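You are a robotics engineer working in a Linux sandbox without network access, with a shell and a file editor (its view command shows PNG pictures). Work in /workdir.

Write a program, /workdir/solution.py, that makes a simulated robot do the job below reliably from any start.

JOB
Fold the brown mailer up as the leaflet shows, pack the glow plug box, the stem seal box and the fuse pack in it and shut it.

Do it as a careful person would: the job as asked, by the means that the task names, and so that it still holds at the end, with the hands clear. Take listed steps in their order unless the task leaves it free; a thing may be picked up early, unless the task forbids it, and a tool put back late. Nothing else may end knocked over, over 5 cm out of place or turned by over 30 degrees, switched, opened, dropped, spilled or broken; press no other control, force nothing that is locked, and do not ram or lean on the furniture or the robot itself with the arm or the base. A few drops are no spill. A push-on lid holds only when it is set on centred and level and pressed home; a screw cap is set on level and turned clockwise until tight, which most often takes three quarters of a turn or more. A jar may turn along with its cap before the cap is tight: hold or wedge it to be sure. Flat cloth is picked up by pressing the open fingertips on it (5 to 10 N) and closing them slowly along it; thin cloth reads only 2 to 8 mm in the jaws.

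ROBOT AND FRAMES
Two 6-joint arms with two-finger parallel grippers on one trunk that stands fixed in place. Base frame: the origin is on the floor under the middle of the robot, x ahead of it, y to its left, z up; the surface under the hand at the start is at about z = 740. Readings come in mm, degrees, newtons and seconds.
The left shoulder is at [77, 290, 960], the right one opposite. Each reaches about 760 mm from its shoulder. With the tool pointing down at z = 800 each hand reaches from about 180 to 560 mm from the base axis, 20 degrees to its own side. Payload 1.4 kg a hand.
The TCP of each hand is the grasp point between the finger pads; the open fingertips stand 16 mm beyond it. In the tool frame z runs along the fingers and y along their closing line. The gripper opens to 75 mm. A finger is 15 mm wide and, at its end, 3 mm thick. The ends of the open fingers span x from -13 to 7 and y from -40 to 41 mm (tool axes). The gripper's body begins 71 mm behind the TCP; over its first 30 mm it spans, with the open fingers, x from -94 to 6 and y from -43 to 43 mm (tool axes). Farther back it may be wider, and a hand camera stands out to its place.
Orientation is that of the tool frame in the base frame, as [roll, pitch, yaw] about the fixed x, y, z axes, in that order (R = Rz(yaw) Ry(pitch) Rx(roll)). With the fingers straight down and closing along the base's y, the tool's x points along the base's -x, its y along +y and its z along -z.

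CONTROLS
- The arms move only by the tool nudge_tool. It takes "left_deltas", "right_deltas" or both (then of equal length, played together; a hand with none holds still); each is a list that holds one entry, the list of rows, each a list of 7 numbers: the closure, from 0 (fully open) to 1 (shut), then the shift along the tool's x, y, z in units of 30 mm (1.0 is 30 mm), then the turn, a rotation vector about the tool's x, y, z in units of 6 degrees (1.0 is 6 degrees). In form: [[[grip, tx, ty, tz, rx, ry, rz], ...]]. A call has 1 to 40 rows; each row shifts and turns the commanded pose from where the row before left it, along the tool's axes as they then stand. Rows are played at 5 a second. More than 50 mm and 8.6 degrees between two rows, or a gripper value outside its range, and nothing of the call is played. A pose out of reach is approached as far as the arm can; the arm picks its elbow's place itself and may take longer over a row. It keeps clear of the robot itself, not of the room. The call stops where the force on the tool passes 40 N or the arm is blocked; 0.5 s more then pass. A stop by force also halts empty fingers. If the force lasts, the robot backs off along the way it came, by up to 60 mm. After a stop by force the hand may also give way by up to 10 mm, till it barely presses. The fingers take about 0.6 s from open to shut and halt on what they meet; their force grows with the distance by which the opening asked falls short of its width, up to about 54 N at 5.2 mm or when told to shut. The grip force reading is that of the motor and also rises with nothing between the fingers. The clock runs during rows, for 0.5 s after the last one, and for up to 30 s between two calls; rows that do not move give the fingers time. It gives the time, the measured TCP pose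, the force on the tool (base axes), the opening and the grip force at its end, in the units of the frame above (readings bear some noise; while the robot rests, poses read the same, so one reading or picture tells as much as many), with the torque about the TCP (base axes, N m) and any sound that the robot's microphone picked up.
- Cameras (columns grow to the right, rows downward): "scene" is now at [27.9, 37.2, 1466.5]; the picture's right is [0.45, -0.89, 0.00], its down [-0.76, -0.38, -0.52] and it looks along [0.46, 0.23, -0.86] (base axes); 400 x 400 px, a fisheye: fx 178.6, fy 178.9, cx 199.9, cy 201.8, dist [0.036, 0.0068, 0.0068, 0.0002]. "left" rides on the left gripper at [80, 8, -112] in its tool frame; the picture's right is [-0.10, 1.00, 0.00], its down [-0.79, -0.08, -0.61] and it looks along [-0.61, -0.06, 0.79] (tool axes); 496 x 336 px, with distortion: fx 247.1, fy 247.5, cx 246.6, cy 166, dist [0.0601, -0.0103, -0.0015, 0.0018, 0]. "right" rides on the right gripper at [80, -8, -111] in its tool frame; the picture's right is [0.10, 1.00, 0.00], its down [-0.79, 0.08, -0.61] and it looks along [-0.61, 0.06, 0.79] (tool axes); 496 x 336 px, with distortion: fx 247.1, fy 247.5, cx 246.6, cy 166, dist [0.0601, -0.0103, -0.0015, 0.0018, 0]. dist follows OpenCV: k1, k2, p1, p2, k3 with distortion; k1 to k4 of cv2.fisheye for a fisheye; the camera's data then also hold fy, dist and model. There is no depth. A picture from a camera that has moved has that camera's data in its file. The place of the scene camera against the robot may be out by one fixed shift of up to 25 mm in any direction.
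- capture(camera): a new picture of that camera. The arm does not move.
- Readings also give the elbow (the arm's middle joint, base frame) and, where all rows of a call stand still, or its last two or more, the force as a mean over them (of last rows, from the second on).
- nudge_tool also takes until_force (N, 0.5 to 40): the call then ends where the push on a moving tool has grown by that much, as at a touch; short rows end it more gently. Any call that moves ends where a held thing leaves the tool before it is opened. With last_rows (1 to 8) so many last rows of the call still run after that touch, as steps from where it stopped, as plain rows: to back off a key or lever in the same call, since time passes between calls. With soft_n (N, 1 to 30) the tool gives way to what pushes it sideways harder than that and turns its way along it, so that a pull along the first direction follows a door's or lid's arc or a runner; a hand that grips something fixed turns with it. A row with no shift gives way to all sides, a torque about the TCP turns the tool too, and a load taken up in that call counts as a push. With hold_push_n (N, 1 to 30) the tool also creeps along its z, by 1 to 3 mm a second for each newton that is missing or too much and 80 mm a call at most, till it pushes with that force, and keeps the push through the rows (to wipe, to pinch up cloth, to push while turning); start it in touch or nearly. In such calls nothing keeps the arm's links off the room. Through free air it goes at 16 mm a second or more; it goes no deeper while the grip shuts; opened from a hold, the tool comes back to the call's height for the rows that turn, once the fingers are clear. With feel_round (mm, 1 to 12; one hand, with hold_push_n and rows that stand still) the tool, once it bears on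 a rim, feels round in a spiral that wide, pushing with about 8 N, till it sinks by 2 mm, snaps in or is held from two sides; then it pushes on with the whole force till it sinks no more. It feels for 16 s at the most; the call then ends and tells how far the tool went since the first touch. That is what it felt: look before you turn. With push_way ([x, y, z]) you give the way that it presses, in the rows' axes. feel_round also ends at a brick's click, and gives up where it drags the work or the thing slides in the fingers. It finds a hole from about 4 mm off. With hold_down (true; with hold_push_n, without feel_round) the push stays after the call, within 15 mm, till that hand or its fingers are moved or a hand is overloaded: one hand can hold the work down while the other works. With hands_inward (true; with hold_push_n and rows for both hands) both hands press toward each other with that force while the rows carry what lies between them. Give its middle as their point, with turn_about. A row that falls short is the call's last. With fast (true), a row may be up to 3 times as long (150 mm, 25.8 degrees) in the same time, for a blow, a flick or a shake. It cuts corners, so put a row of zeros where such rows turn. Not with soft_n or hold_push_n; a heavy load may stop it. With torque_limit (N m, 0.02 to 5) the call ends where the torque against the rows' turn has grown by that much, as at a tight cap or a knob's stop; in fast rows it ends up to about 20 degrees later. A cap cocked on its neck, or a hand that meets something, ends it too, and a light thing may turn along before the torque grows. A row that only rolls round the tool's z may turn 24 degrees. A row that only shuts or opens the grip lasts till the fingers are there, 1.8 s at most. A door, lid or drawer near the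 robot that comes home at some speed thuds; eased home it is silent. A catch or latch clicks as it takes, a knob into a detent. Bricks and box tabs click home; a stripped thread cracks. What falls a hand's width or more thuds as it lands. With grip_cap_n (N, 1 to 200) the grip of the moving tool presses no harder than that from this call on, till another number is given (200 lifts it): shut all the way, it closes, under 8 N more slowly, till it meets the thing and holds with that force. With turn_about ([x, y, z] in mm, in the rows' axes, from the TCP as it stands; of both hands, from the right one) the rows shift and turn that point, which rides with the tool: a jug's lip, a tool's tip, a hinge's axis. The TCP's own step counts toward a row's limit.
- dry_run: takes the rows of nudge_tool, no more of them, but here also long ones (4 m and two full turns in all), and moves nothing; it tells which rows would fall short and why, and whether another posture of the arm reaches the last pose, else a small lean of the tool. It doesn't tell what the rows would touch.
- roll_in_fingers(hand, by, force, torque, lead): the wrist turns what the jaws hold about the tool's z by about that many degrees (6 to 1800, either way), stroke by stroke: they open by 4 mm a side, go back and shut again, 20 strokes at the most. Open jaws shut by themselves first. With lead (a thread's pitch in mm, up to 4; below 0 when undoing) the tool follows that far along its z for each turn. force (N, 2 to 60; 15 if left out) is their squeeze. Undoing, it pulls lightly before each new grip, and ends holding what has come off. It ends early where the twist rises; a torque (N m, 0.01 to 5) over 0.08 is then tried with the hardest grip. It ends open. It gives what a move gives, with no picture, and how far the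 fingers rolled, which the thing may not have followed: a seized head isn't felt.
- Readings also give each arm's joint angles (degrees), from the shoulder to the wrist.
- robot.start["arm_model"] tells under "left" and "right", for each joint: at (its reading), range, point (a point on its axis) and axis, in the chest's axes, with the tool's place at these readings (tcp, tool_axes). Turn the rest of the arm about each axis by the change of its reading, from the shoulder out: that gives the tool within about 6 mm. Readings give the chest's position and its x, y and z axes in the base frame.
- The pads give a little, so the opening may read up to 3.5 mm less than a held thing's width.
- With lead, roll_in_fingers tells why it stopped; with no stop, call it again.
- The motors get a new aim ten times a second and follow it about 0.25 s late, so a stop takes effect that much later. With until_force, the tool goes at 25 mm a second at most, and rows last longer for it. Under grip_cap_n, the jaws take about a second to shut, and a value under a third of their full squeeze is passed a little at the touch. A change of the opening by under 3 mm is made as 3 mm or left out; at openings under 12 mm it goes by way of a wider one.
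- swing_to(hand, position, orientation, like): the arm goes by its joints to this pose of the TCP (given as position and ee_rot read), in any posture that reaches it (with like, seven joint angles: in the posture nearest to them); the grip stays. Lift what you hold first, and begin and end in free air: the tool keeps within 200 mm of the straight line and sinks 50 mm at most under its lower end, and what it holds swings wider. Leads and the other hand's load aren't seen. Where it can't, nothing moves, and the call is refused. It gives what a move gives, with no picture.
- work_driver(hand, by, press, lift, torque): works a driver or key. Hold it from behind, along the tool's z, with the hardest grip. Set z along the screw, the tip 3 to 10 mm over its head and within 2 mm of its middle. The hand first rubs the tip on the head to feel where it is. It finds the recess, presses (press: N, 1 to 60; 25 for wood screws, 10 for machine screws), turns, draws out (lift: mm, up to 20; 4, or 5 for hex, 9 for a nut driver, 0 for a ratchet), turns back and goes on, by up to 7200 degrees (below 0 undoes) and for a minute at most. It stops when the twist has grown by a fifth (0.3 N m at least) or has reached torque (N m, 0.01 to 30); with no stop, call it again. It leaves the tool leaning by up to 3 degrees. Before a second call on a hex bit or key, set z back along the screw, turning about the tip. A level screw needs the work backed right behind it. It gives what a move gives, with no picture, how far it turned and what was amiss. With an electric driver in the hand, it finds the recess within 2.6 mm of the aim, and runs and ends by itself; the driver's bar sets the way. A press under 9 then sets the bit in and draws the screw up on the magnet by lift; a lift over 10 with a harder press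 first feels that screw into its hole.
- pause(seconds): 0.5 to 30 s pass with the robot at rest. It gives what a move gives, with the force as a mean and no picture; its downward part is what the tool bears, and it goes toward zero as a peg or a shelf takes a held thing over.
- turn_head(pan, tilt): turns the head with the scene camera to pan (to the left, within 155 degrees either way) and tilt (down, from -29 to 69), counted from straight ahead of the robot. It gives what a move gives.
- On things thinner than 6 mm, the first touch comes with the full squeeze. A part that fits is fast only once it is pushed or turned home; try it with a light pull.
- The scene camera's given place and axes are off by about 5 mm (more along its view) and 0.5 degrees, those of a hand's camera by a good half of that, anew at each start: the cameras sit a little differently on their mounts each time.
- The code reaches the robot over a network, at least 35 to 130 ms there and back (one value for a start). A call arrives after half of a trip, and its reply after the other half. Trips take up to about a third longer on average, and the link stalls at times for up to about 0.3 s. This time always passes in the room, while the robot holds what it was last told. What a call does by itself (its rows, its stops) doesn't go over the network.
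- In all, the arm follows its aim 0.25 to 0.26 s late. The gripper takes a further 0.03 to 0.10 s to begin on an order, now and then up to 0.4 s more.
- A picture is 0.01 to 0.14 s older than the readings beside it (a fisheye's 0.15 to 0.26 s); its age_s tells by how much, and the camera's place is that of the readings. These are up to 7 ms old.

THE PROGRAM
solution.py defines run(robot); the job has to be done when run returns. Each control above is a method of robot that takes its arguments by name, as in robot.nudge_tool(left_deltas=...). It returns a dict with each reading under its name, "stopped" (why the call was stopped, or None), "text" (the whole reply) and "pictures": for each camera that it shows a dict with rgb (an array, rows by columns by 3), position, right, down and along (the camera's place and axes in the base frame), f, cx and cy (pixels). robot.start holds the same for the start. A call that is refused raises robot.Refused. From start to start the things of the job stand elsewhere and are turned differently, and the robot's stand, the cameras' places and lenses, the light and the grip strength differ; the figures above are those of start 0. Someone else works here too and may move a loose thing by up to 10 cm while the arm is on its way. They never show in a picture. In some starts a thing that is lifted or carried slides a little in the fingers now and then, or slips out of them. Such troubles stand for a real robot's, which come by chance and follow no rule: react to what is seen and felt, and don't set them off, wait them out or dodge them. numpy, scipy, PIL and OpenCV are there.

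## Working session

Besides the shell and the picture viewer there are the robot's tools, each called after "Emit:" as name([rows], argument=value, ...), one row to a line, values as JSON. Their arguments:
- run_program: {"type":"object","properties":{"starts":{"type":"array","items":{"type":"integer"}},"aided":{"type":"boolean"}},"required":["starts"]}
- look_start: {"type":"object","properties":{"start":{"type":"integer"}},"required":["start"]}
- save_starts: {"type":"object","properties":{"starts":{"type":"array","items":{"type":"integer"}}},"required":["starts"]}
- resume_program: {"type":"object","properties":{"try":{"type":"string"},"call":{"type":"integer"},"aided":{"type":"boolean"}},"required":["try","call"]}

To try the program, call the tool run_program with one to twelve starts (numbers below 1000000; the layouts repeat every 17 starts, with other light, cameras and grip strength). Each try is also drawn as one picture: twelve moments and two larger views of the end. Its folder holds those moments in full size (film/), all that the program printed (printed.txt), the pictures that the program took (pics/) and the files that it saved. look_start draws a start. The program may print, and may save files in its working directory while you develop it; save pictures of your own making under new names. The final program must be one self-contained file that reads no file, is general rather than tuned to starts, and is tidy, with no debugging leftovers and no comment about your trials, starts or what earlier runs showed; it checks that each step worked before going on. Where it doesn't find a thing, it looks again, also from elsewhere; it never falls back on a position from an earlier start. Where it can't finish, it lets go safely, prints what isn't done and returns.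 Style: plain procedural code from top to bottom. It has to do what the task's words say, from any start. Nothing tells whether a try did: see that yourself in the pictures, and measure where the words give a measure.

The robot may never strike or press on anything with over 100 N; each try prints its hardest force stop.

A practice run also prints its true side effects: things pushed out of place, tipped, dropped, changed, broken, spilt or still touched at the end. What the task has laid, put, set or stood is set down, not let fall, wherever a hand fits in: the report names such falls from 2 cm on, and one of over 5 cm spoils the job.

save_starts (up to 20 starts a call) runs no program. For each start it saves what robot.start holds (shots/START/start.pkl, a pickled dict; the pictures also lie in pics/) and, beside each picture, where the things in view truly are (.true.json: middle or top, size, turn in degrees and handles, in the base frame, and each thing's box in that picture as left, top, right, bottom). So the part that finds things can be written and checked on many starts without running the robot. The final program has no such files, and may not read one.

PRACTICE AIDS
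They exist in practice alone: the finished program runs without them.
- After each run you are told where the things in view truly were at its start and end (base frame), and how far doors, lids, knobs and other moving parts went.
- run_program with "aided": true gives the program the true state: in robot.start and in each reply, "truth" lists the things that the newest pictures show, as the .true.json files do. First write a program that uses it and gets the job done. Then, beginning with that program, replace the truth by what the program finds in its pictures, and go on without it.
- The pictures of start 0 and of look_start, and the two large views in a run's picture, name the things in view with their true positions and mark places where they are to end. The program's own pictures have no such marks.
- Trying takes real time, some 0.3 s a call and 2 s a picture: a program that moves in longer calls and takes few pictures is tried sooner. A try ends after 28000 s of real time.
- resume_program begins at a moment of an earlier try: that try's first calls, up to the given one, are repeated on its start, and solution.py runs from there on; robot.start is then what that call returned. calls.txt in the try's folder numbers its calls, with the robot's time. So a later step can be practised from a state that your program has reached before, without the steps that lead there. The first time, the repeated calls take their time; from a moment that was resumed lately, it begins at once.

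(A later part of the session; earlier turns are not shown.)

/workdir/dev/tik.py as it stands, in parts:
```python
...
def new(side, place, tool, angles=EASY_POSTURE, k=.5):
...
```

Emit:
run_program(starts=[578010,714010,731002,748008,765013,782015,799016,816003,833012,850009,867007,884000])

```text
start 578010: the program ran to its end; ended at 280 s after 210 calls; force stops 0; side effects: fuse pack was let fall 3 cm into its place; picture: runs/078_start578010/film.png
truly, at the start (base frame, mm): brown mailer middle [370.0, -74.0, 741.0], turned 48.0 degrees; glow plug box middle [315.0, 425.0, 748.0], turned 154.0 degrees; brown mailer inside top [367.0, -71.0, 743.0], turned 48.0 degrees; stem seal box middle [257.0, -389.0, 748.0], turned 24.0 degrees; fuse pack middle [392.0, -339.0, 748.0], turned -46.0 degrees; brown mailer left front ear middle [356.0, -234.0, 741.0], turned to -0.0 degrees (shut 90.0, open 0.0); brown mailer left wall top middle [249.0, -208.0, 741.0], turned to 0.0 degrees (shut 90.0, open 0.0); brown mailer left outer wall middle [276.0, -178.0, 741.0], turned to 0.0 degrees (shut 90.0, open 0.0); brown mailer left inner wall middle [223.0, -237.0, 741.0], turned to 0.0 degrees (shut 90.0, open 0.0); brown mailer lid middle [226.0, 56.0, 741.0], turned to -0.0 degrees (shut 90.0, open 0.0); brown mailer back wall middle [297.0, -8.0, 741.0], turned to -0.0 degrees (shut 90.0, open 0.0); brown mailer right lid wing middle [306.0, 145.0, 741.0], turned to 0.0 degrees (shut 90.0, open 0.0); brown mailer right back ear middle [384.0, 85.0, 741.0], turned to 0.0 degrees (shut 90.0, open 0.0); brown mailer tuck flap middle [157.0, 119.0, 741.0], turned to -0.0 degrees (shut 90.0, open 0.0); brown mailer front wall middle [442.0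, -140.0, 741.0], turned to 0.0 degrees (shut 90.0, open 0.0); brown mailer left back ear middle [213.0, -104.0, 741.0], turned to 0.0 degrees (shut 90.0, open 0.0)
truly, at the end (base frame, mm): brown mailer middle [370.0, -74.0, 741.0], turned 48.0 degrees; glow plug box middle [315.0, 425.0, 748.0], turned 154.0 degrees; brown mailer inside top [367.0, -71.0, 743.0], turned 48.0 degrees; stem seal box middle [441.0, -472.0, 748.0], turned 27.0 degrees; fuse pack middle [469.0, -399.0, 748.0], turned -19.0 degrees; brown mailer left inner wall middle [223.0, -237.0, 741.0], turned to 0.0 degrees (shut 90.0, open 0.0); brown mailer left wall top middle [249.0, -208.0, 741.0], turned to 0.0 degrees (shut 90.0, open 0.0); brown mailer left front ear middle [356.0, -234.0, 741.0], turned to -0.0 degrees (shut 90.0, open 0.0); brown mailer left outer wall middle [276.0, -178.0, 741.0], turned to 0.0 degrees (shut 90.0, open 0.0); brown mailer right lid wing middle [306.0, 145.0, 741.0], turned to 0.0 degrees (shut 90.0, open 0.0); brown mailer tuck flap middle [157.0, 119.0, 741.0], turned to -0.0 degrees (shut 90.0, open 0.0)
truly, parts that move: brown mailer left front ear turns from 90 (shut) to 0 (open) degrees: -0 at the start, -0 to -0 on the way, -0 at the end; brown mailer left wall top turns from 90 (shut) to 0 (open) degrees: 0 at the start, 0 to 0 on the way, 0 at the end; brown mailer left outer wall turns from 90 (shut) to 0 (open) degrees: 0 at the start, 0 to 0 on the way, 0 at the end; brown mailer left inner wall turns from 90 (shut) to 0 (open) degrees: 0 at the start, 0 to 0 on the way, 0 at the end; brown mailer lid turns from 90 (shut) to 0 (open) degrees: -0 at the start, -0 to -0 on the way, -0 at the end; brown mailer back wall turns from 90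 (shut) to 0 (open) degrees: -0 at the start, -0 to -0 on the way, -0 at the end; brown mailer right lid wing turns from 90 (shut) to 0 (open) degrees: 0 at the start, 0 to 0 on the way, 0 at the end; brown mailer right back ear turns from 90 (shut) to 0 (open) degrees: 0 at the start, 0 to 0 on the way, 0 at the end
Stopped: the cartons could not be moved out of the way. Not done: lay the flat mailer ready, raise the back wall, raise the front wall, fold the ears in, lock the right side, lock the left side, pack the cartons, fold the flaps of the lid, shut the lid.

start 714010: the program ran to its end; ended at 1323 s after 719 calls; force stops 0; side effects: none; picture: runs/078_start714010/film.png
truly, at the start (base frame, mm): brown mailer middle [370.0, -74.0, 741.0], turned 48.0 degrees; glow plug box middle [315.0, 425.0, 748.0], turned 154.0 degrees; brown mailer inside top [367.0, -71.0, 743.0], turned 48.0 degrees; stem seal box middle [257.0, -389.0, 748.0], turned 24.0 degrees; fuse pack middle [392.0, -339.0, 748.0], turned -46.0 degrees; brown mailer left front ear middle [356.0, -234.0, 741.0], turned to -0.0 degrees (shut 90.0, open 0.0); brown mailer right back ear middle [384.0, 85.0, 741.0], turned to 0.0 degrees (shut 90.0, open 0.0); brown mailer right lid wing middle [306.0, 145.0, 741.0], turned to 0.0 degrees (shut 90.0, open 0.0); brown mailer left outer wall middle [276.0, -178.0, 741.0], turned to 0.0 degrees (shut 90.0, open 0.0); brown mailer left wall top middle [249.0, -208.0, 741.0], turned to 0.0 degrees (shut 90.0, open 0.0); brown mailer back wall middle [297.0, -8.0, 741.0], turned to -0.0 degrees (shut 90.0, open 0.0); brown mailer lid middle [226.0, 56.0, 741.0], turned to -0.0 degrees (shut 90.0, open 0.0); brown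 mailer left inner wall middle [223.0, -237.0, 741.0], turned to 0.0 degrees (shut 90.0, open 0.0); brown mailer front wall middle [442.0, -140.0, 741.0], turned to 0.0 degrees (shut 90.0, open 0.0); brown mailer right outer wall middle [464.0, 30.0, 741.0], turned to -0.0 degrees (shut 90.0, open 0.0); brown mailer right wall top middle [491.0, 59.0, 741.0], turned to 0.0 degrees (shut 90.0, open 0.0)
truly, at the end (base frame, mm): brown mailer middle [423.0, 10.0, 741.0], turned -93.0 degrees; glow plug box middle [428.0, 5.0, 768.0], turned 86.0 degrees; stem seal box middle [421.0, 37.0, 751.0], turned -3.0 degrees; fuse pack middle [422.0, -27.0, 751.0], turned -3.0 degrees
truly, parts that move: brown mailer left front ear turns from 90 (shut) to 0 (open) degrees: -0 at the start, -0 to 164.9 on the way, 89.5 at the end; brown mailer right back ear turns from 90 (shut) to 0 (open) degrees: 0 at the start, 0 to 172 on the way, 89.6 at the end; brown mailer right lid wing turns from 90 (shut) to 0 (open) degrees: 0 at the start, -1 to 172 on the way, 91.4 at the end; brown mailer left outer wall turns from 90 (shut) to 0 (open) degrees: 0 at the start, -1.5 to 90.3 on the way, 89.6 at the end; brown mailer left wall top turns from 90 (shut) to 0 (open) degrees: 0 at the start, -0.1 to 99.6 on the way, 88.6 at the end; brown mailer back wall turns from 90 (shut) to 0 (open) degrees: -0 at the start, -0 to 133.8 on the way, 90.7 at the end; brown mailer lid turns from 90 (shut) to 0 (open) degrees: -0 at the start, -1.5 to 91.5 on the way, 91.5 at the end; brown mailer left inner wall turns from 90 (shut) to 0 (open) degrees: 0 at the start, 0 to 111.2 on the way, 90.8 at the end
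The mailer is folded, packed and shut.

start 731002: the program ran to its end; ended at 1246 s after 652 calls; force stops 0; side effects: none; picture: runs/078_start731002/film.png
truly, at the start (base frame, mm): brown mailer middle [395.0, 63.0, 741.0], turned -83.0 degrees; glow plug box middle [376.0, 465.0, 748.0], turned 153.0 degrees; brown mailer inside top [399.0, 63.0, 743.0], turned -83.0 degrees; stem seal box middle [296.0, -296.0, 748.0], turned -100.0 degrees; fuse pack middle [577.0, -160.0, 748.0], turned 160.0 degrees; brown mailer left front ear middle [284.0, 178.0, 741.0], turned to -0.0 degrees (shut 90.0, open 0.0); brown mailer right front ear middle [314.0, -75.0, 741.0], turned to -0.0 degrees (shut 90.0, open 0.0); brown mailer left outer wall middle [378.0, 202.0, 741.0], turned to 0.0 degrees (shut 90.0, open 0.0); brown mailer front wall middle [298.0, 51.0, 741.0], turned to 0.0 degrees (shut 90.0, open 0.0); brown mailer left wall top middle [374.0, 241.0, 741.0], turned to 0.0 degrees (shut 90.0, open 0.0); brown mailer right outer wall middle [411.0, -76.0, 741.0], turned to -0.0 degrees (shut 90.0, open 0.0); brown mailer left inner wall middle [369.0, 280.0, 741.0], turned to 0.0 degrees (shut 90.0, open 0.0); brown mailer right wall top middle [416.0, -116.0, 741.0], turned to 0.0 degrees (shut 90.0, open 0.0); brown mailer right inner wall middle [420.0, -155.0, 741.0], turned to 0.0 degrees (shut 90.0, open 0.0); brown mailer left back ear middle [476.0, 201.0, 741.0], turned to 0.0 degrees (shut 90.0, open 0.0); brown mailer back wall middle [492.0, 74.0, 741.0], turned to -0.0 degrees (shut 90.0, open 0.0)
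truly, at the end (base frame, mm): brown mailer middle [424.0, 16.0, 741.0], turned -92.0 degrees; glow plug box middle [424.0, 5.0, 768.0], turned 86.0 degrees; stem seal box middle [420.0, 38.0, 751.0], turned 179.0 degrees; fuse pack middle [418.0, -23.0, 751.0], turned 178.0 degrees; brown mailer left wall top middle [427.0, 116.0, 814.0], turned to 91.3 degrees (shut 90.0, open 0.0)
truly, parts that move: brown mailer left front ear turns from 90 (shut) to 0 (open) degrees: -0 at the start, -0 to 165.9 on the way, 89.6 at the end; brown mailer right front ear turns from 90 (shut) to 0 (open) degrees: -0 at the start, -3.7 to 165.4 on the way, 89.6 at the end; brown mailer left outer wall turns from 90 (shut) to 0 (open) degrees: 0 at the start, -1 to 90.3 on the way, 89.6 at the end; brown mailer front wall turns from 90 (shut) to 0 (open) degrees: 0 at the start, -0.1 to 125.1 on the way, 89.3 at the end; brown mailer left wall top turns from 90 (shut) to 0 (open) degrees: 0 at the start, -0.1 to 99.5 on the way, 91.3 at the end; brown mailer right outer wall turns from 90 (shut) to 0 (open) degrees: -0 at the start, -0 to 90.4 on the way, 89.6 at the end; brown mailer left inner wall turns from 90 (shut) to 0 (open) degrees: 0 at the start, 0 to 111.7 on the way, 88.1 at the end; brown mailer right wall top turns from 90 (shut) to 0 (open) degrees: 0 at the start, -0.1 to 99.3 on the way, 91 at the end
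The mailer is folded, packed and shut.

start 748008: the program ran to its end; ended at 1325 s after 718 calls; force stops 0; side effects: none; picture: runs/078_start748008/film.png
truly, at the start (base frame, mm): brown mailer middle [378.0, 36.0, 741.0], turned -103.0 degrees; glow plug box middle [445.0, 345.0, 748.0], turned -122.0 degrees; brown mailer inside top [382.0, 36.0, 743.0], turned -103.0 degrees; stem seal box middle [462.0, -306.0, 748.0], turned 48.0 degrees; fuse pack middle [590.0, -376.0, 748.0], turned -101.0 degrees; brown mailer front wall middle [283.0, 59.0, 741.0], turned to 0.0 degrees (shut 90.0, open 0.0); brown mailer left front ear middle [313.0, 183.0, 741.0], turned to -0.0 degrees (shut 90.0, open 0.0); brown mailer left outer wall middle [410.0, 173.0, 741.0], turned to 0.0 degrees (shut 90.0, open 0.0); brown mailer right wall top middle [337.0, -139.0, 741.0], turned to 0.0 degrees (shut 90.0, open 0.0); brown mailer right inner wall middle [328.0, -177.0, 741.0], turned to 0.0 degrees (shut 90.0, open 0.0); brown mailer right outer wall middle [346.0, -100.0, 741.0], turned to 0.0 degrees (shut 90.0, open 0.0); brown mailer left wall top middle [419.0, 212.0, 741.0], turned to 0.0 degrees (shut 90.0, open 0.0); brown mailer right front ear middle [255.0, -66.0, 741.0], turned to -0.0 degrees (shut 90.0, open 0.0); brown mailer left inner wall middle [428.0, 250.0, 741.0], turned to 0.0 degrees (shut 90.0, open 0.0); brown mailer back wall middle [474.0, 14.0, 741.0], turned to -0.0 degrees (shut 90.0, open 0.0); brown mailer left back ear middle [501.0, 139.0, 741.0], turned to 0.0 degrees (shut 90.0, open 0.0)
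truly, at the end (base frame, mm): brown mailer middle [423.0, 16.0, 741.0], turned -92.0 degrees; glow plug box middle [424.0, 11.0, 768.0], turned 88.0 degrees; stem seal box middle [419.0, 41.0, 751.0], turned -1.0 degrees; fuse pack middle [419.0, -23.0, 751.0], turned 179.0 degrees; brown mailer left wall top middle [426.0, 116.0, 814.0], turned to 90.8 degrees (shut 90.0, open 0.0)
truly, parts that move: brown mailer front wall turns from 90 (shut) to 0 (open) degrees: 0 at the start, -0.2 to 126 on the way, 89.3 at the end; brown mailer left front ear turns from 90 (shut) to 0 (open) degrees: -0 at the start, -0 to 164.4 on the way, 89.5 at the end; brown mailer left outer wall turns from 90 (shut) to 0 (open) degrees: 0 at the start, -1 to 90.3 on the way, 89.6 at the end; brown mailer right wall top turns from 90 (shut) to 0 (open) degrees: 0 at the start, -0.1 to 99.6 on the way, 90.8 at the end; brown mailer right inner wall turns from 90 (shut) to 0 (open) degrees: 0 at the start, 0 to 112 on the way, 88.6 at the end; brown mailer right outer wall turns from 90 (shut) to 0 (open) degrees: 0 at the start, -4.6 to 90.3 on the way, 89.6 at the end; brown mailer left wall top turns from 90 (shut) to 0 (open) degrees: 0 at the start, -0.1 to 99.7 on the way, 90.8 at the end; brown mailer right front ear turns from 90 (shut) to 0 (open) degrees: -0 at the start, -3.9 to 165.8 on the way, 89.5 at the end
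The mailer is folded, packed and shut.

start 765013: the program ran to its end; ended at 1287 s after 666 calls; force stops 0; side effects: none; picture: runs/078_start765013/film.png
truly, at the start (base frame, mm): brown mailer middle [358.0, -139.0, 741.0], turned -117.0 degrees; brown mailer inside top [361.0, -141.0, 743.0], turned -117.0 degrees; stem seal box middle [291.0, -458.0, 748.0], turned -82.0 degrees; fuse pack middle [513.0, -485.0, 748.0], turned -118.0 degrees; brown mailer front wall middle [271.0, -95.0, 741.0], turned to 0.0 degrees (shut 90.0, open 0.0); brown mailer left front ear middle [329.0, 18.0, 741.0], turned to -0.0 degrees (shut 90.0, open 0.0); brown mailer left outer wall middle [421.0, -14.0, 741.0], turned to 0.0 degrees (shut 90.0, open 0.0); brown mailer right inner wall middle [259.0, -335.0, 741.0], turned to 0.0 degrees (shut 90.0, open 0.0); brown mailer right wall top middle [277.0, -300.0, 741.0], turned to 0.0 degrees (shut 90.0, open 0.0); brown mailer left wall top middle [439.0, 22.0, 741.0], turned to 0.0 degrees (shut 90.0, open 0.0); brown mailer right outer wall middle [295.0, -264.0, 741.0], turned to 0.0 degrees (shut 90.0, open 0.0); brown mailer right back ear middle [387.0, -297.0, 741.0], turned to 0.0 degrees (shut 90.0, open 0.0); brown mailer right front ear middle [214.0, -210.0, 741.0], turned to -0.0 degrees (shut 90.0, open 0.0); brown mailer left inner wall middle [456.0, 57.0, 741.0], turned to 0.0 degrees (shut 90.0, open 0.0); brown mailer back wall middle [446.0, -183.0, 741.0], turned to -0.0 degrees (shut 90.0, open 0.0); brown mailer right lid wing middle [478.0, -333.0, 741.0], turned to 0.0 degrees (shut 90.0, open 0.0)
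truly, at the end (base frame, mm): brown mailer middle [429.0, 11.0, 741.0], turned -92.0 degrees; glow plug box middle [431.0, 6.0, 768.0], turned 87.0 degrees; stem seal box middle [426.0, 40.0, 751.0], turned -4.0 degrees; fuse pack middle [425.0, -23.0, 751.0], turned 178.0 degrees
truly, parts that move: brown mailer front wall turns from 90 (shut) to 0 (open) degrees: 0 at the start, -0.2 to 124.2 on the way, 89.4 at the end; brown mailer left front ear turns from 90 (shut) to 0 (open) degrees: -0 at the start, -0 to 165.6 on the way, 89.6 at the end; brown mailer left outer wall turns from 90 (shut) to 0 (open) degrees: 0 at the start, -0.9 to 90.3 on the way, 89.6 at the end; brown mailer right inner wall turns from 90 (shut) to 0 (open) degrees: 0 at the start, 0 to 112.1 on the way, 90 at the end; brown mailer right wall top turns from 90 (shut) to 0 (open) degrees: 0 at the start, -0.1 to 99.5 on the way, 89.5 at the end; brown mailer left wall top turns from 90 (shut) to 0 (open) degrees: 0 at the start, -0.1 to 99.7 on the way, 91.6 at the end; brown mailer right outer wall turns from 90 (shut) to 0 (open) degrees: 0 at the start, 0 to 90.4 on the way, 89.6 at the end; brown mailer right back ear turns from 90 (shut) to 0 (open) degrees: 0 at the start, 0 to 172 on the way, 89.5 at the end
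The mailer is folded, packed and shut.

start 782015: the program ran to its end; ended at 1224 s after 656 calls; force stops 0; side effects: none; picture: runs/078_start782015/film.png
truly, at the start (base frame, mm): brown mailer middle [337.0, 103.0, 741.0], turned -85.0 degrees; glow plug box middle [438.0, 470.0, 748.0], turned -118.0 degrees; brown mailer inside top [341.0, 103.0, 743.0], turned -85.0 degrees; stem seal box middle [356.0, -239.0, 748.0], turned -144.0 degrees; fuse pack middle [495.0, -126.0, 748.0], turned -36.0 degrees; brown mailer right wall top middle [352.0, -77.0, 741.0], turned to 0.0 degrees (shut 90.0, open 0.0); brown mailer right outer wall middle [349.0, -37.0, 741.0], turned to -0.0 degrees (shut 90.0, open 0.0); brown mailer right inner wall middle [356.0, -116.0, 741.0], turned to 0.0 degrees (shut 90.0, open 0.0); brown mailer right front ear middle [252.0, -32.0, 741.0], turned to -0.0 degrees (shut 90.0, open 0.0); brown mailer right back ear middle [444.0, -16.0, 741.0], turned to 0.0 degrees (shut 90.0, open 0.0); brown mailer front wall middle [240.0, 95.0, 741.0], turned to 0.0 degrees (shut 90.0, open 0.0); brown mailer left front ear middle [230.0, 222.0, 741.0], turned to -0.0 degrees (shut 90.0, open 0.0); brown mailer left outer wall middle [326.0, 242.0, 741.0], turned to 0.0 degrees (shut 90.0, open 0.0); brown mailer back wall middle [435.0, 111.0, 741.0], turned to -0.0 degrees (shut 90.0, open 0.0); brown mailer left wall top middle [322.0, 282.0, 741.0], turned to 0.0 degrees (shut 90.0, open 0.0); brown mailer right lid wing middle [541.0, 0.0, 741.0], turned to 0.0 degrees (shut 90.0, open 0.0)
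truly, at the end (base frame, mm): brown mailer middle [420.0, 12.0, 741.0], turned -91.0 degrees; glow plug box middle [423.0, 5.0, 768.0], turned 88.0 degrees; stem seal box middle [419.0, 37.0, 751.0], turned 180.0 degrees; fuse pack middle [418.0, -26.0, 751.0], turned 0.0 degrees; brown mailer left wall top middle [422.0, 112.0, 814.0], turned to 90.7 degrees (shut 90.0, open 0.0)
truly, parts that move: brown mailer right wall top turns from 90 (shut) to 0 (open) degrees: 0 at the start, -0.1 to 98.8 on the way, 88.4 at the end; brown mailer right outer wall turns from 90 (shut) to 0 (open) degrees: -0 at the start, -0 to 90.4 on the way, 89.6 at the end; brown mailer right inner wall turns from 90 (shut) to 0 (open) degrees: 0 at the start, 0 to 112.4 on the way, 91 at the end; brown mailer right front ear turns from 90 (shut) to 0 (open) degrees: -0 at the start, -3.3 to 164.8 on the way, 89.6 at the end; brown mailer right back ear turns from 90 (shut) to 0 (open) degrees: 0 at the start, 0 to 172 on the way, 89.6 at the end; brown mailer front wall turns from 90 (shut) to 0 (open) degrees: 0 at the start, -0.6 to 125.6 on the way, 89.4 at the end; brown mailer left front ear turns from 90 (shut) to 0 (open) degrees: -0 at the start, -0 to 165.5 on the way, 89.6 at the end; brown mailer left outer wall turns from 90 (shut) to 0 (open) degrees: 0 at the start, -0.9 to 90.3 on the way, 89.6 at the end
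The mailer is folded, packed and shut.

start 799016: the program ran to its end; ended at 1207 s after 611 calls; force stops 0; side effects: none; picture: runs/078_start799016/film.png
truly, at the start (base frame, mm): brown mailer middle [353.0, 68.0, 741.0], turned -115.0 degrees; glow plug box middle [404.0, 443.0, 748.0], turned -127.0 degrees; brown mailer inside top [356.0, 66.0, 743.0], turned -115.0 degrees; stem seal box middle [391.0, -429.0, 748.0], turned -172.0 degrees; fuse pack middle [419.0, -292.0, 748.0], turned 106.0 degrees; brown mailer right wall top middle [275.0, -95.0, 741.0], turned to 0.0 degrees (shut 90.0, open 0.0); brown mailer right inner wall middle [259.0, -130.0, 741.0], turned to 0.0 degrees (shut 90.0, open 0.0); brown mailer right outer wall middle [293.0, -59.0, 741.0], turned to 0.0 degrees (shut 90.0, open 0.0); brown mailer right back ear middle [385.0, -89.0, 741.0], turned to 0.0 degrees (shut 90.0, open 0.0); brown mailer front wall middle [265.0, 110.0, 741.0], turned to 0.0 degrees (shut 90.0, open 0.0); brown mailer left front ear middle [320.0, 225.0, 741.0], turned to -0.0 degrees (shut 90.0, open 0.0); brown mailer right front ear middle [211.0, -6.0, 741.0], turned to -0.0 degrees (shut 90.0, open 0.0); brown mailer left outer wall middle [413.0, 194.0, 741.0], turned to 0.0 degrees (shut 90.0, open 0.0); brown mailer right lid wing middle [477.0, -124.0, 741.0], turned to 0.0 degrees (shut 90.0, open 0.0); brown mailer back wall middle [441.0, 25.0, 741.0], turned to -0.0 degrees (shut 90.0, open 0.0); brown mailer left wall top middle [430.0, 230.0, 741.0], turned to 0.0 degrees (shut 90.0, open 0.0)
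truly, at the end (base frame, mm): brown mailer middle [422.0, 13.0, 741.0], turned -91.0 degrees; glow plug box middle [425.0, 5.0, 768.0], turned 87.0 degrees; stem seal box middle [419.0, 39.0, 751.0], turned 179.0 degrees; fuse pack middle [419.0, -23.0, 751.0], turned 179.0 degrees; brown mailer left wall top middle [425.0, 113.0, 814.0], turned to 91.8 degrees (shut 90.0, open 0.0)
truly, parts that move: brown mailer right wall top turns from 90 (shut) to 0 (open) degrees: 0 at the start, -0.1 to 99.5 on the way, 91.6 at the end; brown mailer right inner wall turns from 90 (shut) to 0 (open) degrees: 0 at the start, 0 to 111.7 on the way, 87.9 at the end; brown mailer right outer wall turns from 90 (shut) to 0 (open) degrees: 0 at the start, 0 to 90.4 on the way, 89.6 at the end; brown mailer right back ear turns from 90 (shut) to 0 (open) degrees: 0 at the start, 0 to 172 on the way, 89.5 at the end; brown mailer front wall turns from 90 (shut) to 0 (open) degrees: 0 at the start, -0.2 to 125.1 on the way, 89.3 at the end; brown mailer left front ear turns from 90 (shut) to 0 (open) degrees: -0 at the start, -0 to 166 on the way, 89.6 at the end; brown mailer right front ear turns from 90 (shut) to 0 (open) degrees: -0 at the start, -3.8 to 164.4 on the way, 89.5 at the end; brown mailer left outer wall turns from 90 (shut) to 0 (open) degrees: 0 at the start, -1.3 to 90.3 on the way, 89.6 at the end
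The mailer is folded, packed and shut.

start 816003: the program ran to its end; ended at 1400 s after 729 calls; force stops 0; side effects: none; picture: runs/078_start816003/film.png
truly, at the start (base frame, mm): brown mailer middle [396.0, 10.0, 741.0], turned 49.0 degrees; glow plug box middle [449.0, 433.0, 748.0], turned -152.0 degrees; brown mailer inside top [393.0, 13.0, 743.0], turned 49.0 degrees; stem seal box middle [400.0, -398.0, 748.0], turned -130.0 degrees; fuse pack middle [609.0, -204.0, 748.0], turned -109.0 degrees; brown mailer left front ear middle [386.0, -149.0, 741.0], turned to -0.0 degrees (shut 90.0, open 0.0); brown mailer left outer wall middle [305.0, -96.0, 741.0], turned to 0.0 degrees (shut 90.0, open 0.0); brown mailer left wall top middle [279.0, -126.0, 741.0], turned to 0.0 degrees (shut 90.0, open 0.0); brown mailer left inner wall middle [253.0, -156.0, 741.0], turned to 0.0 degrees (shut 90.0, open 0.0); brown mailer lid middle [249.0, 137.0, 741.0], turned to -0.0 degrees (shut 90.0, open 0.0); brown mailer back wall middle [322.0, 74.0, 741.0], turned to -0.0 degrees (shut 90.0, open 0.0); brown mailer front wall middle [470.0, -53.0, 741.0], turned to 0.0 degrees (shut 90.0, open 0.0); brown mailer left lid wing middle [171.0, 47.0, 741.0], turned to 0.0 degrees (shut 90.0, open 0.0); brown mailer left back ear middle [240.0, -23.0, 741.0], turned to 0.0 degrees (shut 90.0, open 0.0); brown mailer tuck flap middle [178.0, 198.0, 741.0], turned to -0.0 degrees (shut 90.0, open 0.0); brown mailer right lid wing middle [327.0, 228.0, 741.0], turned to 0.0 degrees (shut 90.0, open 0.0)
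truly, at the end (base frame, mm): brown mailer middle [414.0, 11.0, 741.0], turned -93.0 degrees; glow plug box middle [420.0, 10.0, 768.0], turned 87.0 degrees; stem seal box middle [415.0, 38.0, 751.0], turned 177.0 degrees; fuse pack middle [411.0, -26.0, 751.0], turned 177.0 degrees; brown mailer left wall top middle [420.0, 111.0, 815.0], turned to 88.3 degrees (shut 90.0, open 0.0)
truly, parts that move: brown mailer left front ear turns from 90 (shut) to 0 (open) degrees: -0 at the start, -0 to 164.9 on the way, 89.5 at the end; brown mailer left outer wall turns from 90 (shut) to 0 (open) degrees: 0 at the start, -1.7 to 90.3 on the way, 89.6 at the end; brown mailer left wall top turns from 90 (shut) to 0 (open) degrees: 0 at the start, -0.1 to 99.5 on the way, 88.3 at the end; brown mailer left inner wall turns from 90 (shut) to 0 (open) degrees: 0 at the start, 0 to 112.3 on the way, 91.1 at the end; brown mailer lid turns from 90 (shut) to 0 (open) degrees: -0 at the start, -3.1 to 91.5 on the way, 91.5 at the end; brown mailer back wall turns from 90 (shut) to 0 (open) degrees: -0 at the start, -0 to 133.9 on the way, 90.7 at the end; brown mailer front wall turns from 90 (shut) to 0 (open) degrees: 0 at the start, -0.2 to 124.1 on the way, 89.3 at the end; brown mailer left lid wing turns from 90 (shut) to 0 (open) degrees: 0 at the start, -4.5 to 172 on the way, 93.5 at the end
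The mailer is folded, packed and shut.

start 833012: the program ran to its end; ended at 1306 s after 725 calls; force stops 0; side effects: none; picture: runs/078_start833012/film.png
truly, at the start (base frame, mm): brown mailer middle [419.0, 242.0, 741.0], turned -123.0 degrees; glow plug box middle [305.0, 460.0, 748.0], turned -52.0 degrees; brown mailer inside top [422.0, 240.0, 743.0], turned -123.0 degrees; stem seal box middle [427.0, -347.0, 748.0], turned 145.0 degrees; fuse pack middle [437.0, -41.0, 748.0], turned 5.0 degrees; brown mailer front wall middle [337.0, 296.0, 741.0], turned to 0.0 degrees (shut 90.0, open 0.0); brown mailer right front ear middle [268.0, 188.0, 741.0], turned to -0.0 degrees (shut 90.0, open 0.0); brown mailer right outer wall middle [343.0, 125.0, 741.0], turned to 0.0 degrees (shut 90.0, open 0.0); brown mailer left front ear middle [408.0, 402.0, 741.0], turned to -0.0 degrees (shut 90.0, open 0.0); brown mailer right wall top middle [321.0, 92.0, 741.0], turned to 0.0 degrees (shut 90.0, open 0.0); brown mailer right inner wall middle [299.0, 59.0, 741.0], turned to 0.0 degrees (shut 90.0, open 0.0); brown mailer left outer wall middle [495.0, 360.0, 741.0], turned to 0.0 degrees (shut 90.0, open 0.0); brown mailer back wall middle [501.0, 189.0, 741.0], turned to -0.0 degrees (shut 90.0, open 0.0); brown mailer right back ear middle [430.0, 83.0, 741.0], turned to 0.0 degrees (shut 90.0, open 0.0); brown mailer left wall top middle [517.0, 393.0, 741.0], turned to 0.0 degrees (shut 90.0, open 0.0); brown mailer left back ear middle [570.0, 296.0, 741.0], turned to 0.0 degrees (shut 90.0, open 0.0)
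truly, at the end (base frame, mm): brown mailer middle [423.0, 10.0, 741.0], turned -92.0 degrees; glow plug box middle [424.0, -7.0, 768.0], turned -94.0 degrees; brown mailer inside top [427.0, 10.0, 743.0], turned -92.0 degrees; stem seal box middle [421.0, 37.0, 751.0], turned 178.0 degrees; fuse pack middle [420.0, -24.0, 751.0], turned -2.0 degrees
truly, parts that move: brown mailer front wall turns from 90 (shut) to 0 (open) degrees: 0 at the start, -0.2 to 124.1 on the way, 89.4 at the end; brown mailer right front ear turns from 90 (shut) to 0 (open) degrees: -0 at the start, -3.6 to 165.4 on the way, 89.6 at the end; brown mailer right outer wall turns from 90 (shut) to 0 (open) degrees: 0 at the start, 0 to 90.3 on the way, 89.6 at the end; brown mailer left front ear turns from 90 (shut) to 0 (open) degrees: -0 at the start, -0 to 165.8 on the way, 89.6 at the end; brown mailer right wall top turns from 90 (shut) to 0 (open) degrees: 0 at the start, -0.1 to 99.6 on the way, 89.9 at the end; brown mailer right inner wall turns from 90 (shut) to 0 (open) degrees: 0 at the start, 0 to 112.2 on the way, 89.5 at the end; brown mailer left outer wall turns from 90 (shut) to 0 (open) degrees: 0 at the start, -1 to 90.3 on the way, 89.6 at the end; brown mailer back wall turns from 90 (shut) to 0 (open) degrees: -0 at the start, -0 to 133.1 on the way, 90.7 at the end
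The mailer is folded, packed and shut.

start 850009: the program ran to its end; ended at 1409 s after 741 calls; force stops 0; side effects: none; picture: runs/078_start850009/film.png
truly, at the start (base frame, mm): brown mailer middle [471.0, -20.0, 741.0], turned 29.0 degrees; glow plug box middle [562.0, 383.0, 748.0], turned 3.0 degrees; brown mailer inside top [469.0, -17.0, 743.0], turned 29.0 degrees; stem seal box middle [360.0, -342.0, 748.0], turned -126.0 degrees; fuse pack middle [682.0, -259.0, 748.0], turned 10.0 degrees; brown mailer left lid wing middle [273.0, 93.0, 741.0], turned to 0.0 degrees (shut 90.0, open 0.0); brown mailer lid middle [378.0, 150.0, 741.0], turned to -0.0 degrees (shut 90.0, open 0.0); brown mailer left front ear middle [405.0, -166.0, 741.0], turned to -0.0 degrees (shut 90.0, open 0.0); brown mailer left inner wall middle [279.0, -125.0, 741.0], turned to 0.0 degrees (shut 90.0, open 0.0); brown mailer left wall top middle [313.0, -106.0, 741.0], turned to 0.0 degrees (shut 90.0, open 0.0); brown mailer left back ear middle [313.0, 3.0, 741.0], turned to 0.0 degrees (shut 90.0, open 0.0); brown mailer back wall middle [424.0, 66.0, 741.0], turned to -0.0 degrees (shut 90.0, open 0.0); brown mailer tuck flap middle [333.0, 232.0, 741.0], turned to -0.0 degrees (shut 90.0, open 0.0); brown mailer left outer wall middle [348.0, -87.0, 741.0], turned to -0.0 degrees (shut 90.0, open 0.0); brown mailer right lid wing middle [482.0, 208.0, 741.0], turned to 0.0 degrees (shut 90.0, open 0.0); brown mailer front wall middle [518.0, -106.0, 741.0], turned to 0.0 degrees (shut 90.0, open 0.0)
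truly, at the end (base frame, mm): brown mailer middle [424.0, 12.0, 741.0], turned -92.0 degrees; glow plug box middle [428.0, 6.0, 768.0], turned -93.0 degrees; stem seal box middle [425.0, 37.0, 751.0], turned 178.0 degrees; fuse pack middle [421.0, -27.0, 751.0], turned -2.0 degrees; brown mailer left wall top middle [427.0, 112.0, 814.0], turned to 91.0 degrees (shut 90.0, open 0.0)
truly, parts that move: brown mailer left lid wing turns from 90 (shut) to 0 (open) degrees: 0 at the start, -6.2 to 172 on the way, 92.1 at the end; brown mailer lid turns from 90 (shut) to 0 (open) degrees: -0 at the start, -4 to 91.5 on the way, 91.5 at the end; brown mailer left front ear turns from 90 (shut) to 0 (open) degrees: -0 at the start, -0 to 165.9 on the way, 89.5 at the end; brown mailer left inner wall turns from 90 (shut) to 0 (open) degrees: 0 at the start, 0 to 109 on the way, 88.4 at the end; brown mailer left wall top turns from 90 (shut) to 0 (open) degrees: 0 at the start, -0.1 to 99.7 on the way, 91 at the end; brown mailer left back ear turns from 90 (shut) to 0 (open) degrees: 0 at the start, -0.2 to 166.7 on the way, 89.6 at the end; brown mailer back wall turns from 90 (shut) to 0 (open) degrees: -0 at the start, -0 to 133.4 on the way, 90.7 at the end; brown mailer tuck flap turns from 90 (shut) to 0 (open) degrees: -0 at the start, -0 to 114.8 on the way, 88.1 at the end
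The mailer is folded, packed and shut.

start 867007: the program ran to its end; ended at 1040 s after 539 calls; force stops 0; side effects: none; picture: runs/078_start867007/film.png
truly, at the start (base frame, mm): brown mailer middle [347.0, 171.0, 741.0], turned -99.0 degrees; glow plug box middle [288.0, 499.0, 748.0], turned -134.0 degrees; brown mailer inside top [351.0, 171.0, 743.0], turned -99.0 degrees; stem seal box middle [424.0, -156.0, 748.0], turned 95.0 degrees; fuse pack middle [237.0, -204.0, 748.0], turned -105.0 degrees; brown mailer right wall top middle [317.0, -6.0, 741.0], turned to 0.0 degrees (shut 90.0, open 0.0); brown mailer left outer wall middle [370.0, 309.0, 741.0], turned to 0.0 degrees (shut 90.0, open 0.0); brown mailer right inner wall middle [311.0, -45.0, 741.0], turned to 0.0 degrees (shut 90.0, open 0.0); brown mailer right outer wall middle [324.0, 33.0, 741.0], turned to -0.0 degrees (shut 90.0, open 0.0); brown mailer left wall top middle [377.0, 349.0, 741.0], turned to 0.0 degrees (shut 90.0, open 0.0); brown mailer left front ear middle [273.0, 313.0, 741.0], turned to -0.0 degrees (shut 90.0, open 0.0); brown mailer right front ear middle [231.0, 61.0, 741.0], turned to -0.0 degrees (shut 90.0, open 0.0); brown mailer left inner wall middle [383.0, 387.0, 741.0], turned to 0.0 degrees (shut 90.0, open 0.0); brown mailer left back ear middle [463.0, 281.0, 741.0], turned to 0.0 degrees (shut 90.0, open 0.0); brown mailer front wall middle [251.0, 187.0, 741.0], turned to 0.0 degrees (shut 90.0, open 0.0); brown mailer right back ear middle [421.0, 29.0, 741.0], turned to 0.0 degrees (shut 90.0, open 0.0)
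truly, at the end (base frame, mm): brown mailer middle [422.0, 4.0, 741.0], turned -93.0 degrees; glow plug box middle [288.0, 499.0, 748.0], turned -134.0 degrees; brown mailer inside top [426.0, 4.0, 743.0], turned -93.0 degrees; stem seal box middle [423.0, 32.0, 751.0], turned -2.0 degrees; fuse pack middle [201.0, -254.0, 748.0], turned -106.0 degrees
truly, parts that move: brown mailer right wall top turns from 90 (shut) to 0 (open) degrees: 0 at the start, -0.1 to 98.7 on the way, 91.4 at the end; brown mailer left outer wall turns from 90 (shut) to 0 (open) degrees: 0 at the start, -1.5 to 90.3 on the way, 89.6 at the end; brown mailer right inner wall turns from 90 (shut) to 0 (open) degrees: 0 at the start, 0 to 112.1 on the way, 88 at the end; brown mailer right outer wall turns from 90 (shut) to 0 (open) degrees: -0 at the start, -0 to 90.4 on the way, 89.6 at the end; brown mailer left wall top turns from 90 (shut) to 0 (open) degrees: 0 at the start, -0.1 to 99.6 on the way, 91.3 at the end; brown mailer left front ear turns from 90 (shut) to 0 (open) degrees: -0 at the start, -0 to 164.7 on the way, 89.5 at the end; brown mailer right front ear turns from 90 (shut) to 0 (open) degrees: -0 at the start, -4.1 to 165.7 on the way, 89.5 at the end; brown mailer left inner wall turns from 90 (shut) to 0 (open) degrees: 0 at the start, 0 to 111.9 on the way, 88.1 at the end
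Stopped: a hand cannot reach far enough. Not done: pack the cartons, fold the flaps of the lid, shut the lid.

start 884000: the program ran to its end; ended at 1155 s after 610 calls; force stops 0; side effects: none; picture: runs/078_start884000/film.png
truly, at the start (base frame, mm): brown mailer middle [425.0, 25.0, 741.0], turned -102.0 degrees; glow plug box middle [462.0, 378.0, 748.0], turned -87.0 degrees; brown mailer inside top [428.0, 24.0, 743.0], turned -102.0 degrees; stem seal box middle [365.0, -343.0, 748.0], turned 170.0 degrees; fuse pack middle [514.0, -360.0, 748.0], turned 35.0 degrees; brown mailer front wall middle [329.0, 45.0, 741.0], turned to 0.0 degrees (shut 90.0, open 0.0); brown mailer left front ear middle [356.0, 170.0, 741.0], turned to -0.0 degrees (shut 90.0, open 0.0); brown mailer right front ear middle [304.0, -80.0, 741.0], turned to -0.0 degrees (shut 90.0, open 0.0); brown mailer left outer wall middle [453.0, 162.0, 741.0], turned to 0.0 degrees (shut 90.0, open 0.0); brown mailer right wall top middle [388.0, -151.0, 741.0], turned to 0.0 degrees (shut 90.0, open 0.0); brown mailer right inner wall middle [380.0, -190.0, 741.0], turned to 0.0 degrees (shut 90.0, open 0.0); brown mailer left wall top middle [461.0, 201.0, 741.0], turned to 0.0 degrees (shut 90.0, open 0.0); brown mailer right outer wall middle [396.0, -112.0, 741.0], turned to 0.0 degrees (shut 90.0, open 0.0); brown mailer back wall middle [521.0, 5.0, 741.0], turned to -0.0 degrees (shut 90.0, open 0.0); brown mailer left inner wall middle [469.0, 239.0, 741.0], turned to 0.0 degrees (shut 90.0, open 0.0); brown mailer left back ear middle [545.0, 130.0, 741.0], turned to 0.0 degrees (shut 90.0, open 0.0)
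truly, at the end (base frame, mm): brown mailer middle [423.0, 10.0, 741.0], turned -91.0 degrees; glow plug box middle [425.0, 5.0, 768.0], turned 88.0 degrees; stem seal box middle [421.0, 35.0, 751.0], turned 179.0 degrees; fuse pack middle [418.0, -27.0, 751.0], turned 0.0 degrees; brown mailer left wall top middle [424.0, 110.0, 814.0], turned to 91.2 degrees (shut 90.0, open 0.0)
truly, parts that move: brown mailer front wall turns from 90 (shut) to 0 (open) degrees: 0 at the start, -0.3 to 125.2 on the way, 89.3 at the end; brown mailer left front ear turns from 90 (shut) to 0 (open) degrees: -0 at the start, -0 to 164.6 on the way, 89.5 at the end; brown mailer right front ear turns from 90 (shut) to 0 (open) degrees: -0 at the start, -4 to 165 on the way, 89.5 at the end; brown mailer left outer wall turns from 90 (shut) to 0 (open) degrees: 0 at the start, -1.5 to 90.3 on the way, 89.6 at the end; brown mailer right wall top turns from 90 (shut) to 0 (open) degrees: 0 at the start, 0 to 98.9 on the way, 91.1 at the end; brown mailer right inner wall turns from 90 (shut) to 0 (open) degrees: 0 at the start, 0 to 111.7 on the way, 88.3 at the end; brown mailer left wall top turns from 90 (shut) to 0 (open) degrees: 0 at the start, -0.1 to 99.7 on the way, 91.2 at the end; brown mailer right outer wall turns from 90 (shut) to 0 (open) degrees: 0 at the start, 0 to 90.4 on the way, 89.6 at the end
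The mailer is folded, packed and shut.
```

```bash
cd /workdir; python3 - <<'E'
from PIL import Image,ImageDraw
import glob,os
fs=sorted(glob.glob('runs/078_start578010/pics/*.png'),key=lambda f:int(os.path.basename(f).split('_')[0]));print([os.path.basename(f)[:-4] for f in fs if int(os.path.basename(f)[:3])>44])
sc=[f for f in fs if 'scene' in f and int(os.path.basename(f)[:3])>44][1::4]
hs=[f for f in fs if 'right' in f and int(os.path.basename(f)[:3])>46]
W=Image.new('RGB',(1500,1100))
for i,f in enumerate(sc[:10]):
    im=Image.open(f).crop((240,160,350,270)).resize((300,300),Image.LANCZOS);ImageDraw.Draw(im).text((3,3),os.path.basename(f),fill='yellow');W.paste(im,(i%5*300,i//5*300))
for i,f in enumerate(hs[:10]):
    im=Image.open(f).resize((300,203),Image.LANCZOS);ImageDraw.Draw(im).text((3,3),os.path.basename(f),fill='yellow');W.paste(im,(i%5*300,600+i//5*205))
W.crop((0,0,1500,1010)).save('tmp/f.png')
E
```

```text
['047_scene', '048_scene', '049_scene', '050_scene', '051_scene', '055_right', '104_scene', '105_scene', '106_scene', '107_scene', '110_right', '137_scene', '138_scene', '139_scene', '140_scene', '143_right', '150_scene', '151_scene', '152_scene', '153_scene', '156_right', '165_scene', '166_scene', '167_scene', '168_scene', '171_right', '178_scene', '179_scene', '180_scene', '181_scene', '184_right', '191_scene', '192_scene', '193_scene', '194_scene', '197_right', '204_scene', '205_scene', '206_scene', '207_scene', '210_right', '218_scene', '219_scene', '220_scene', '221_scene', '224_right']
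```

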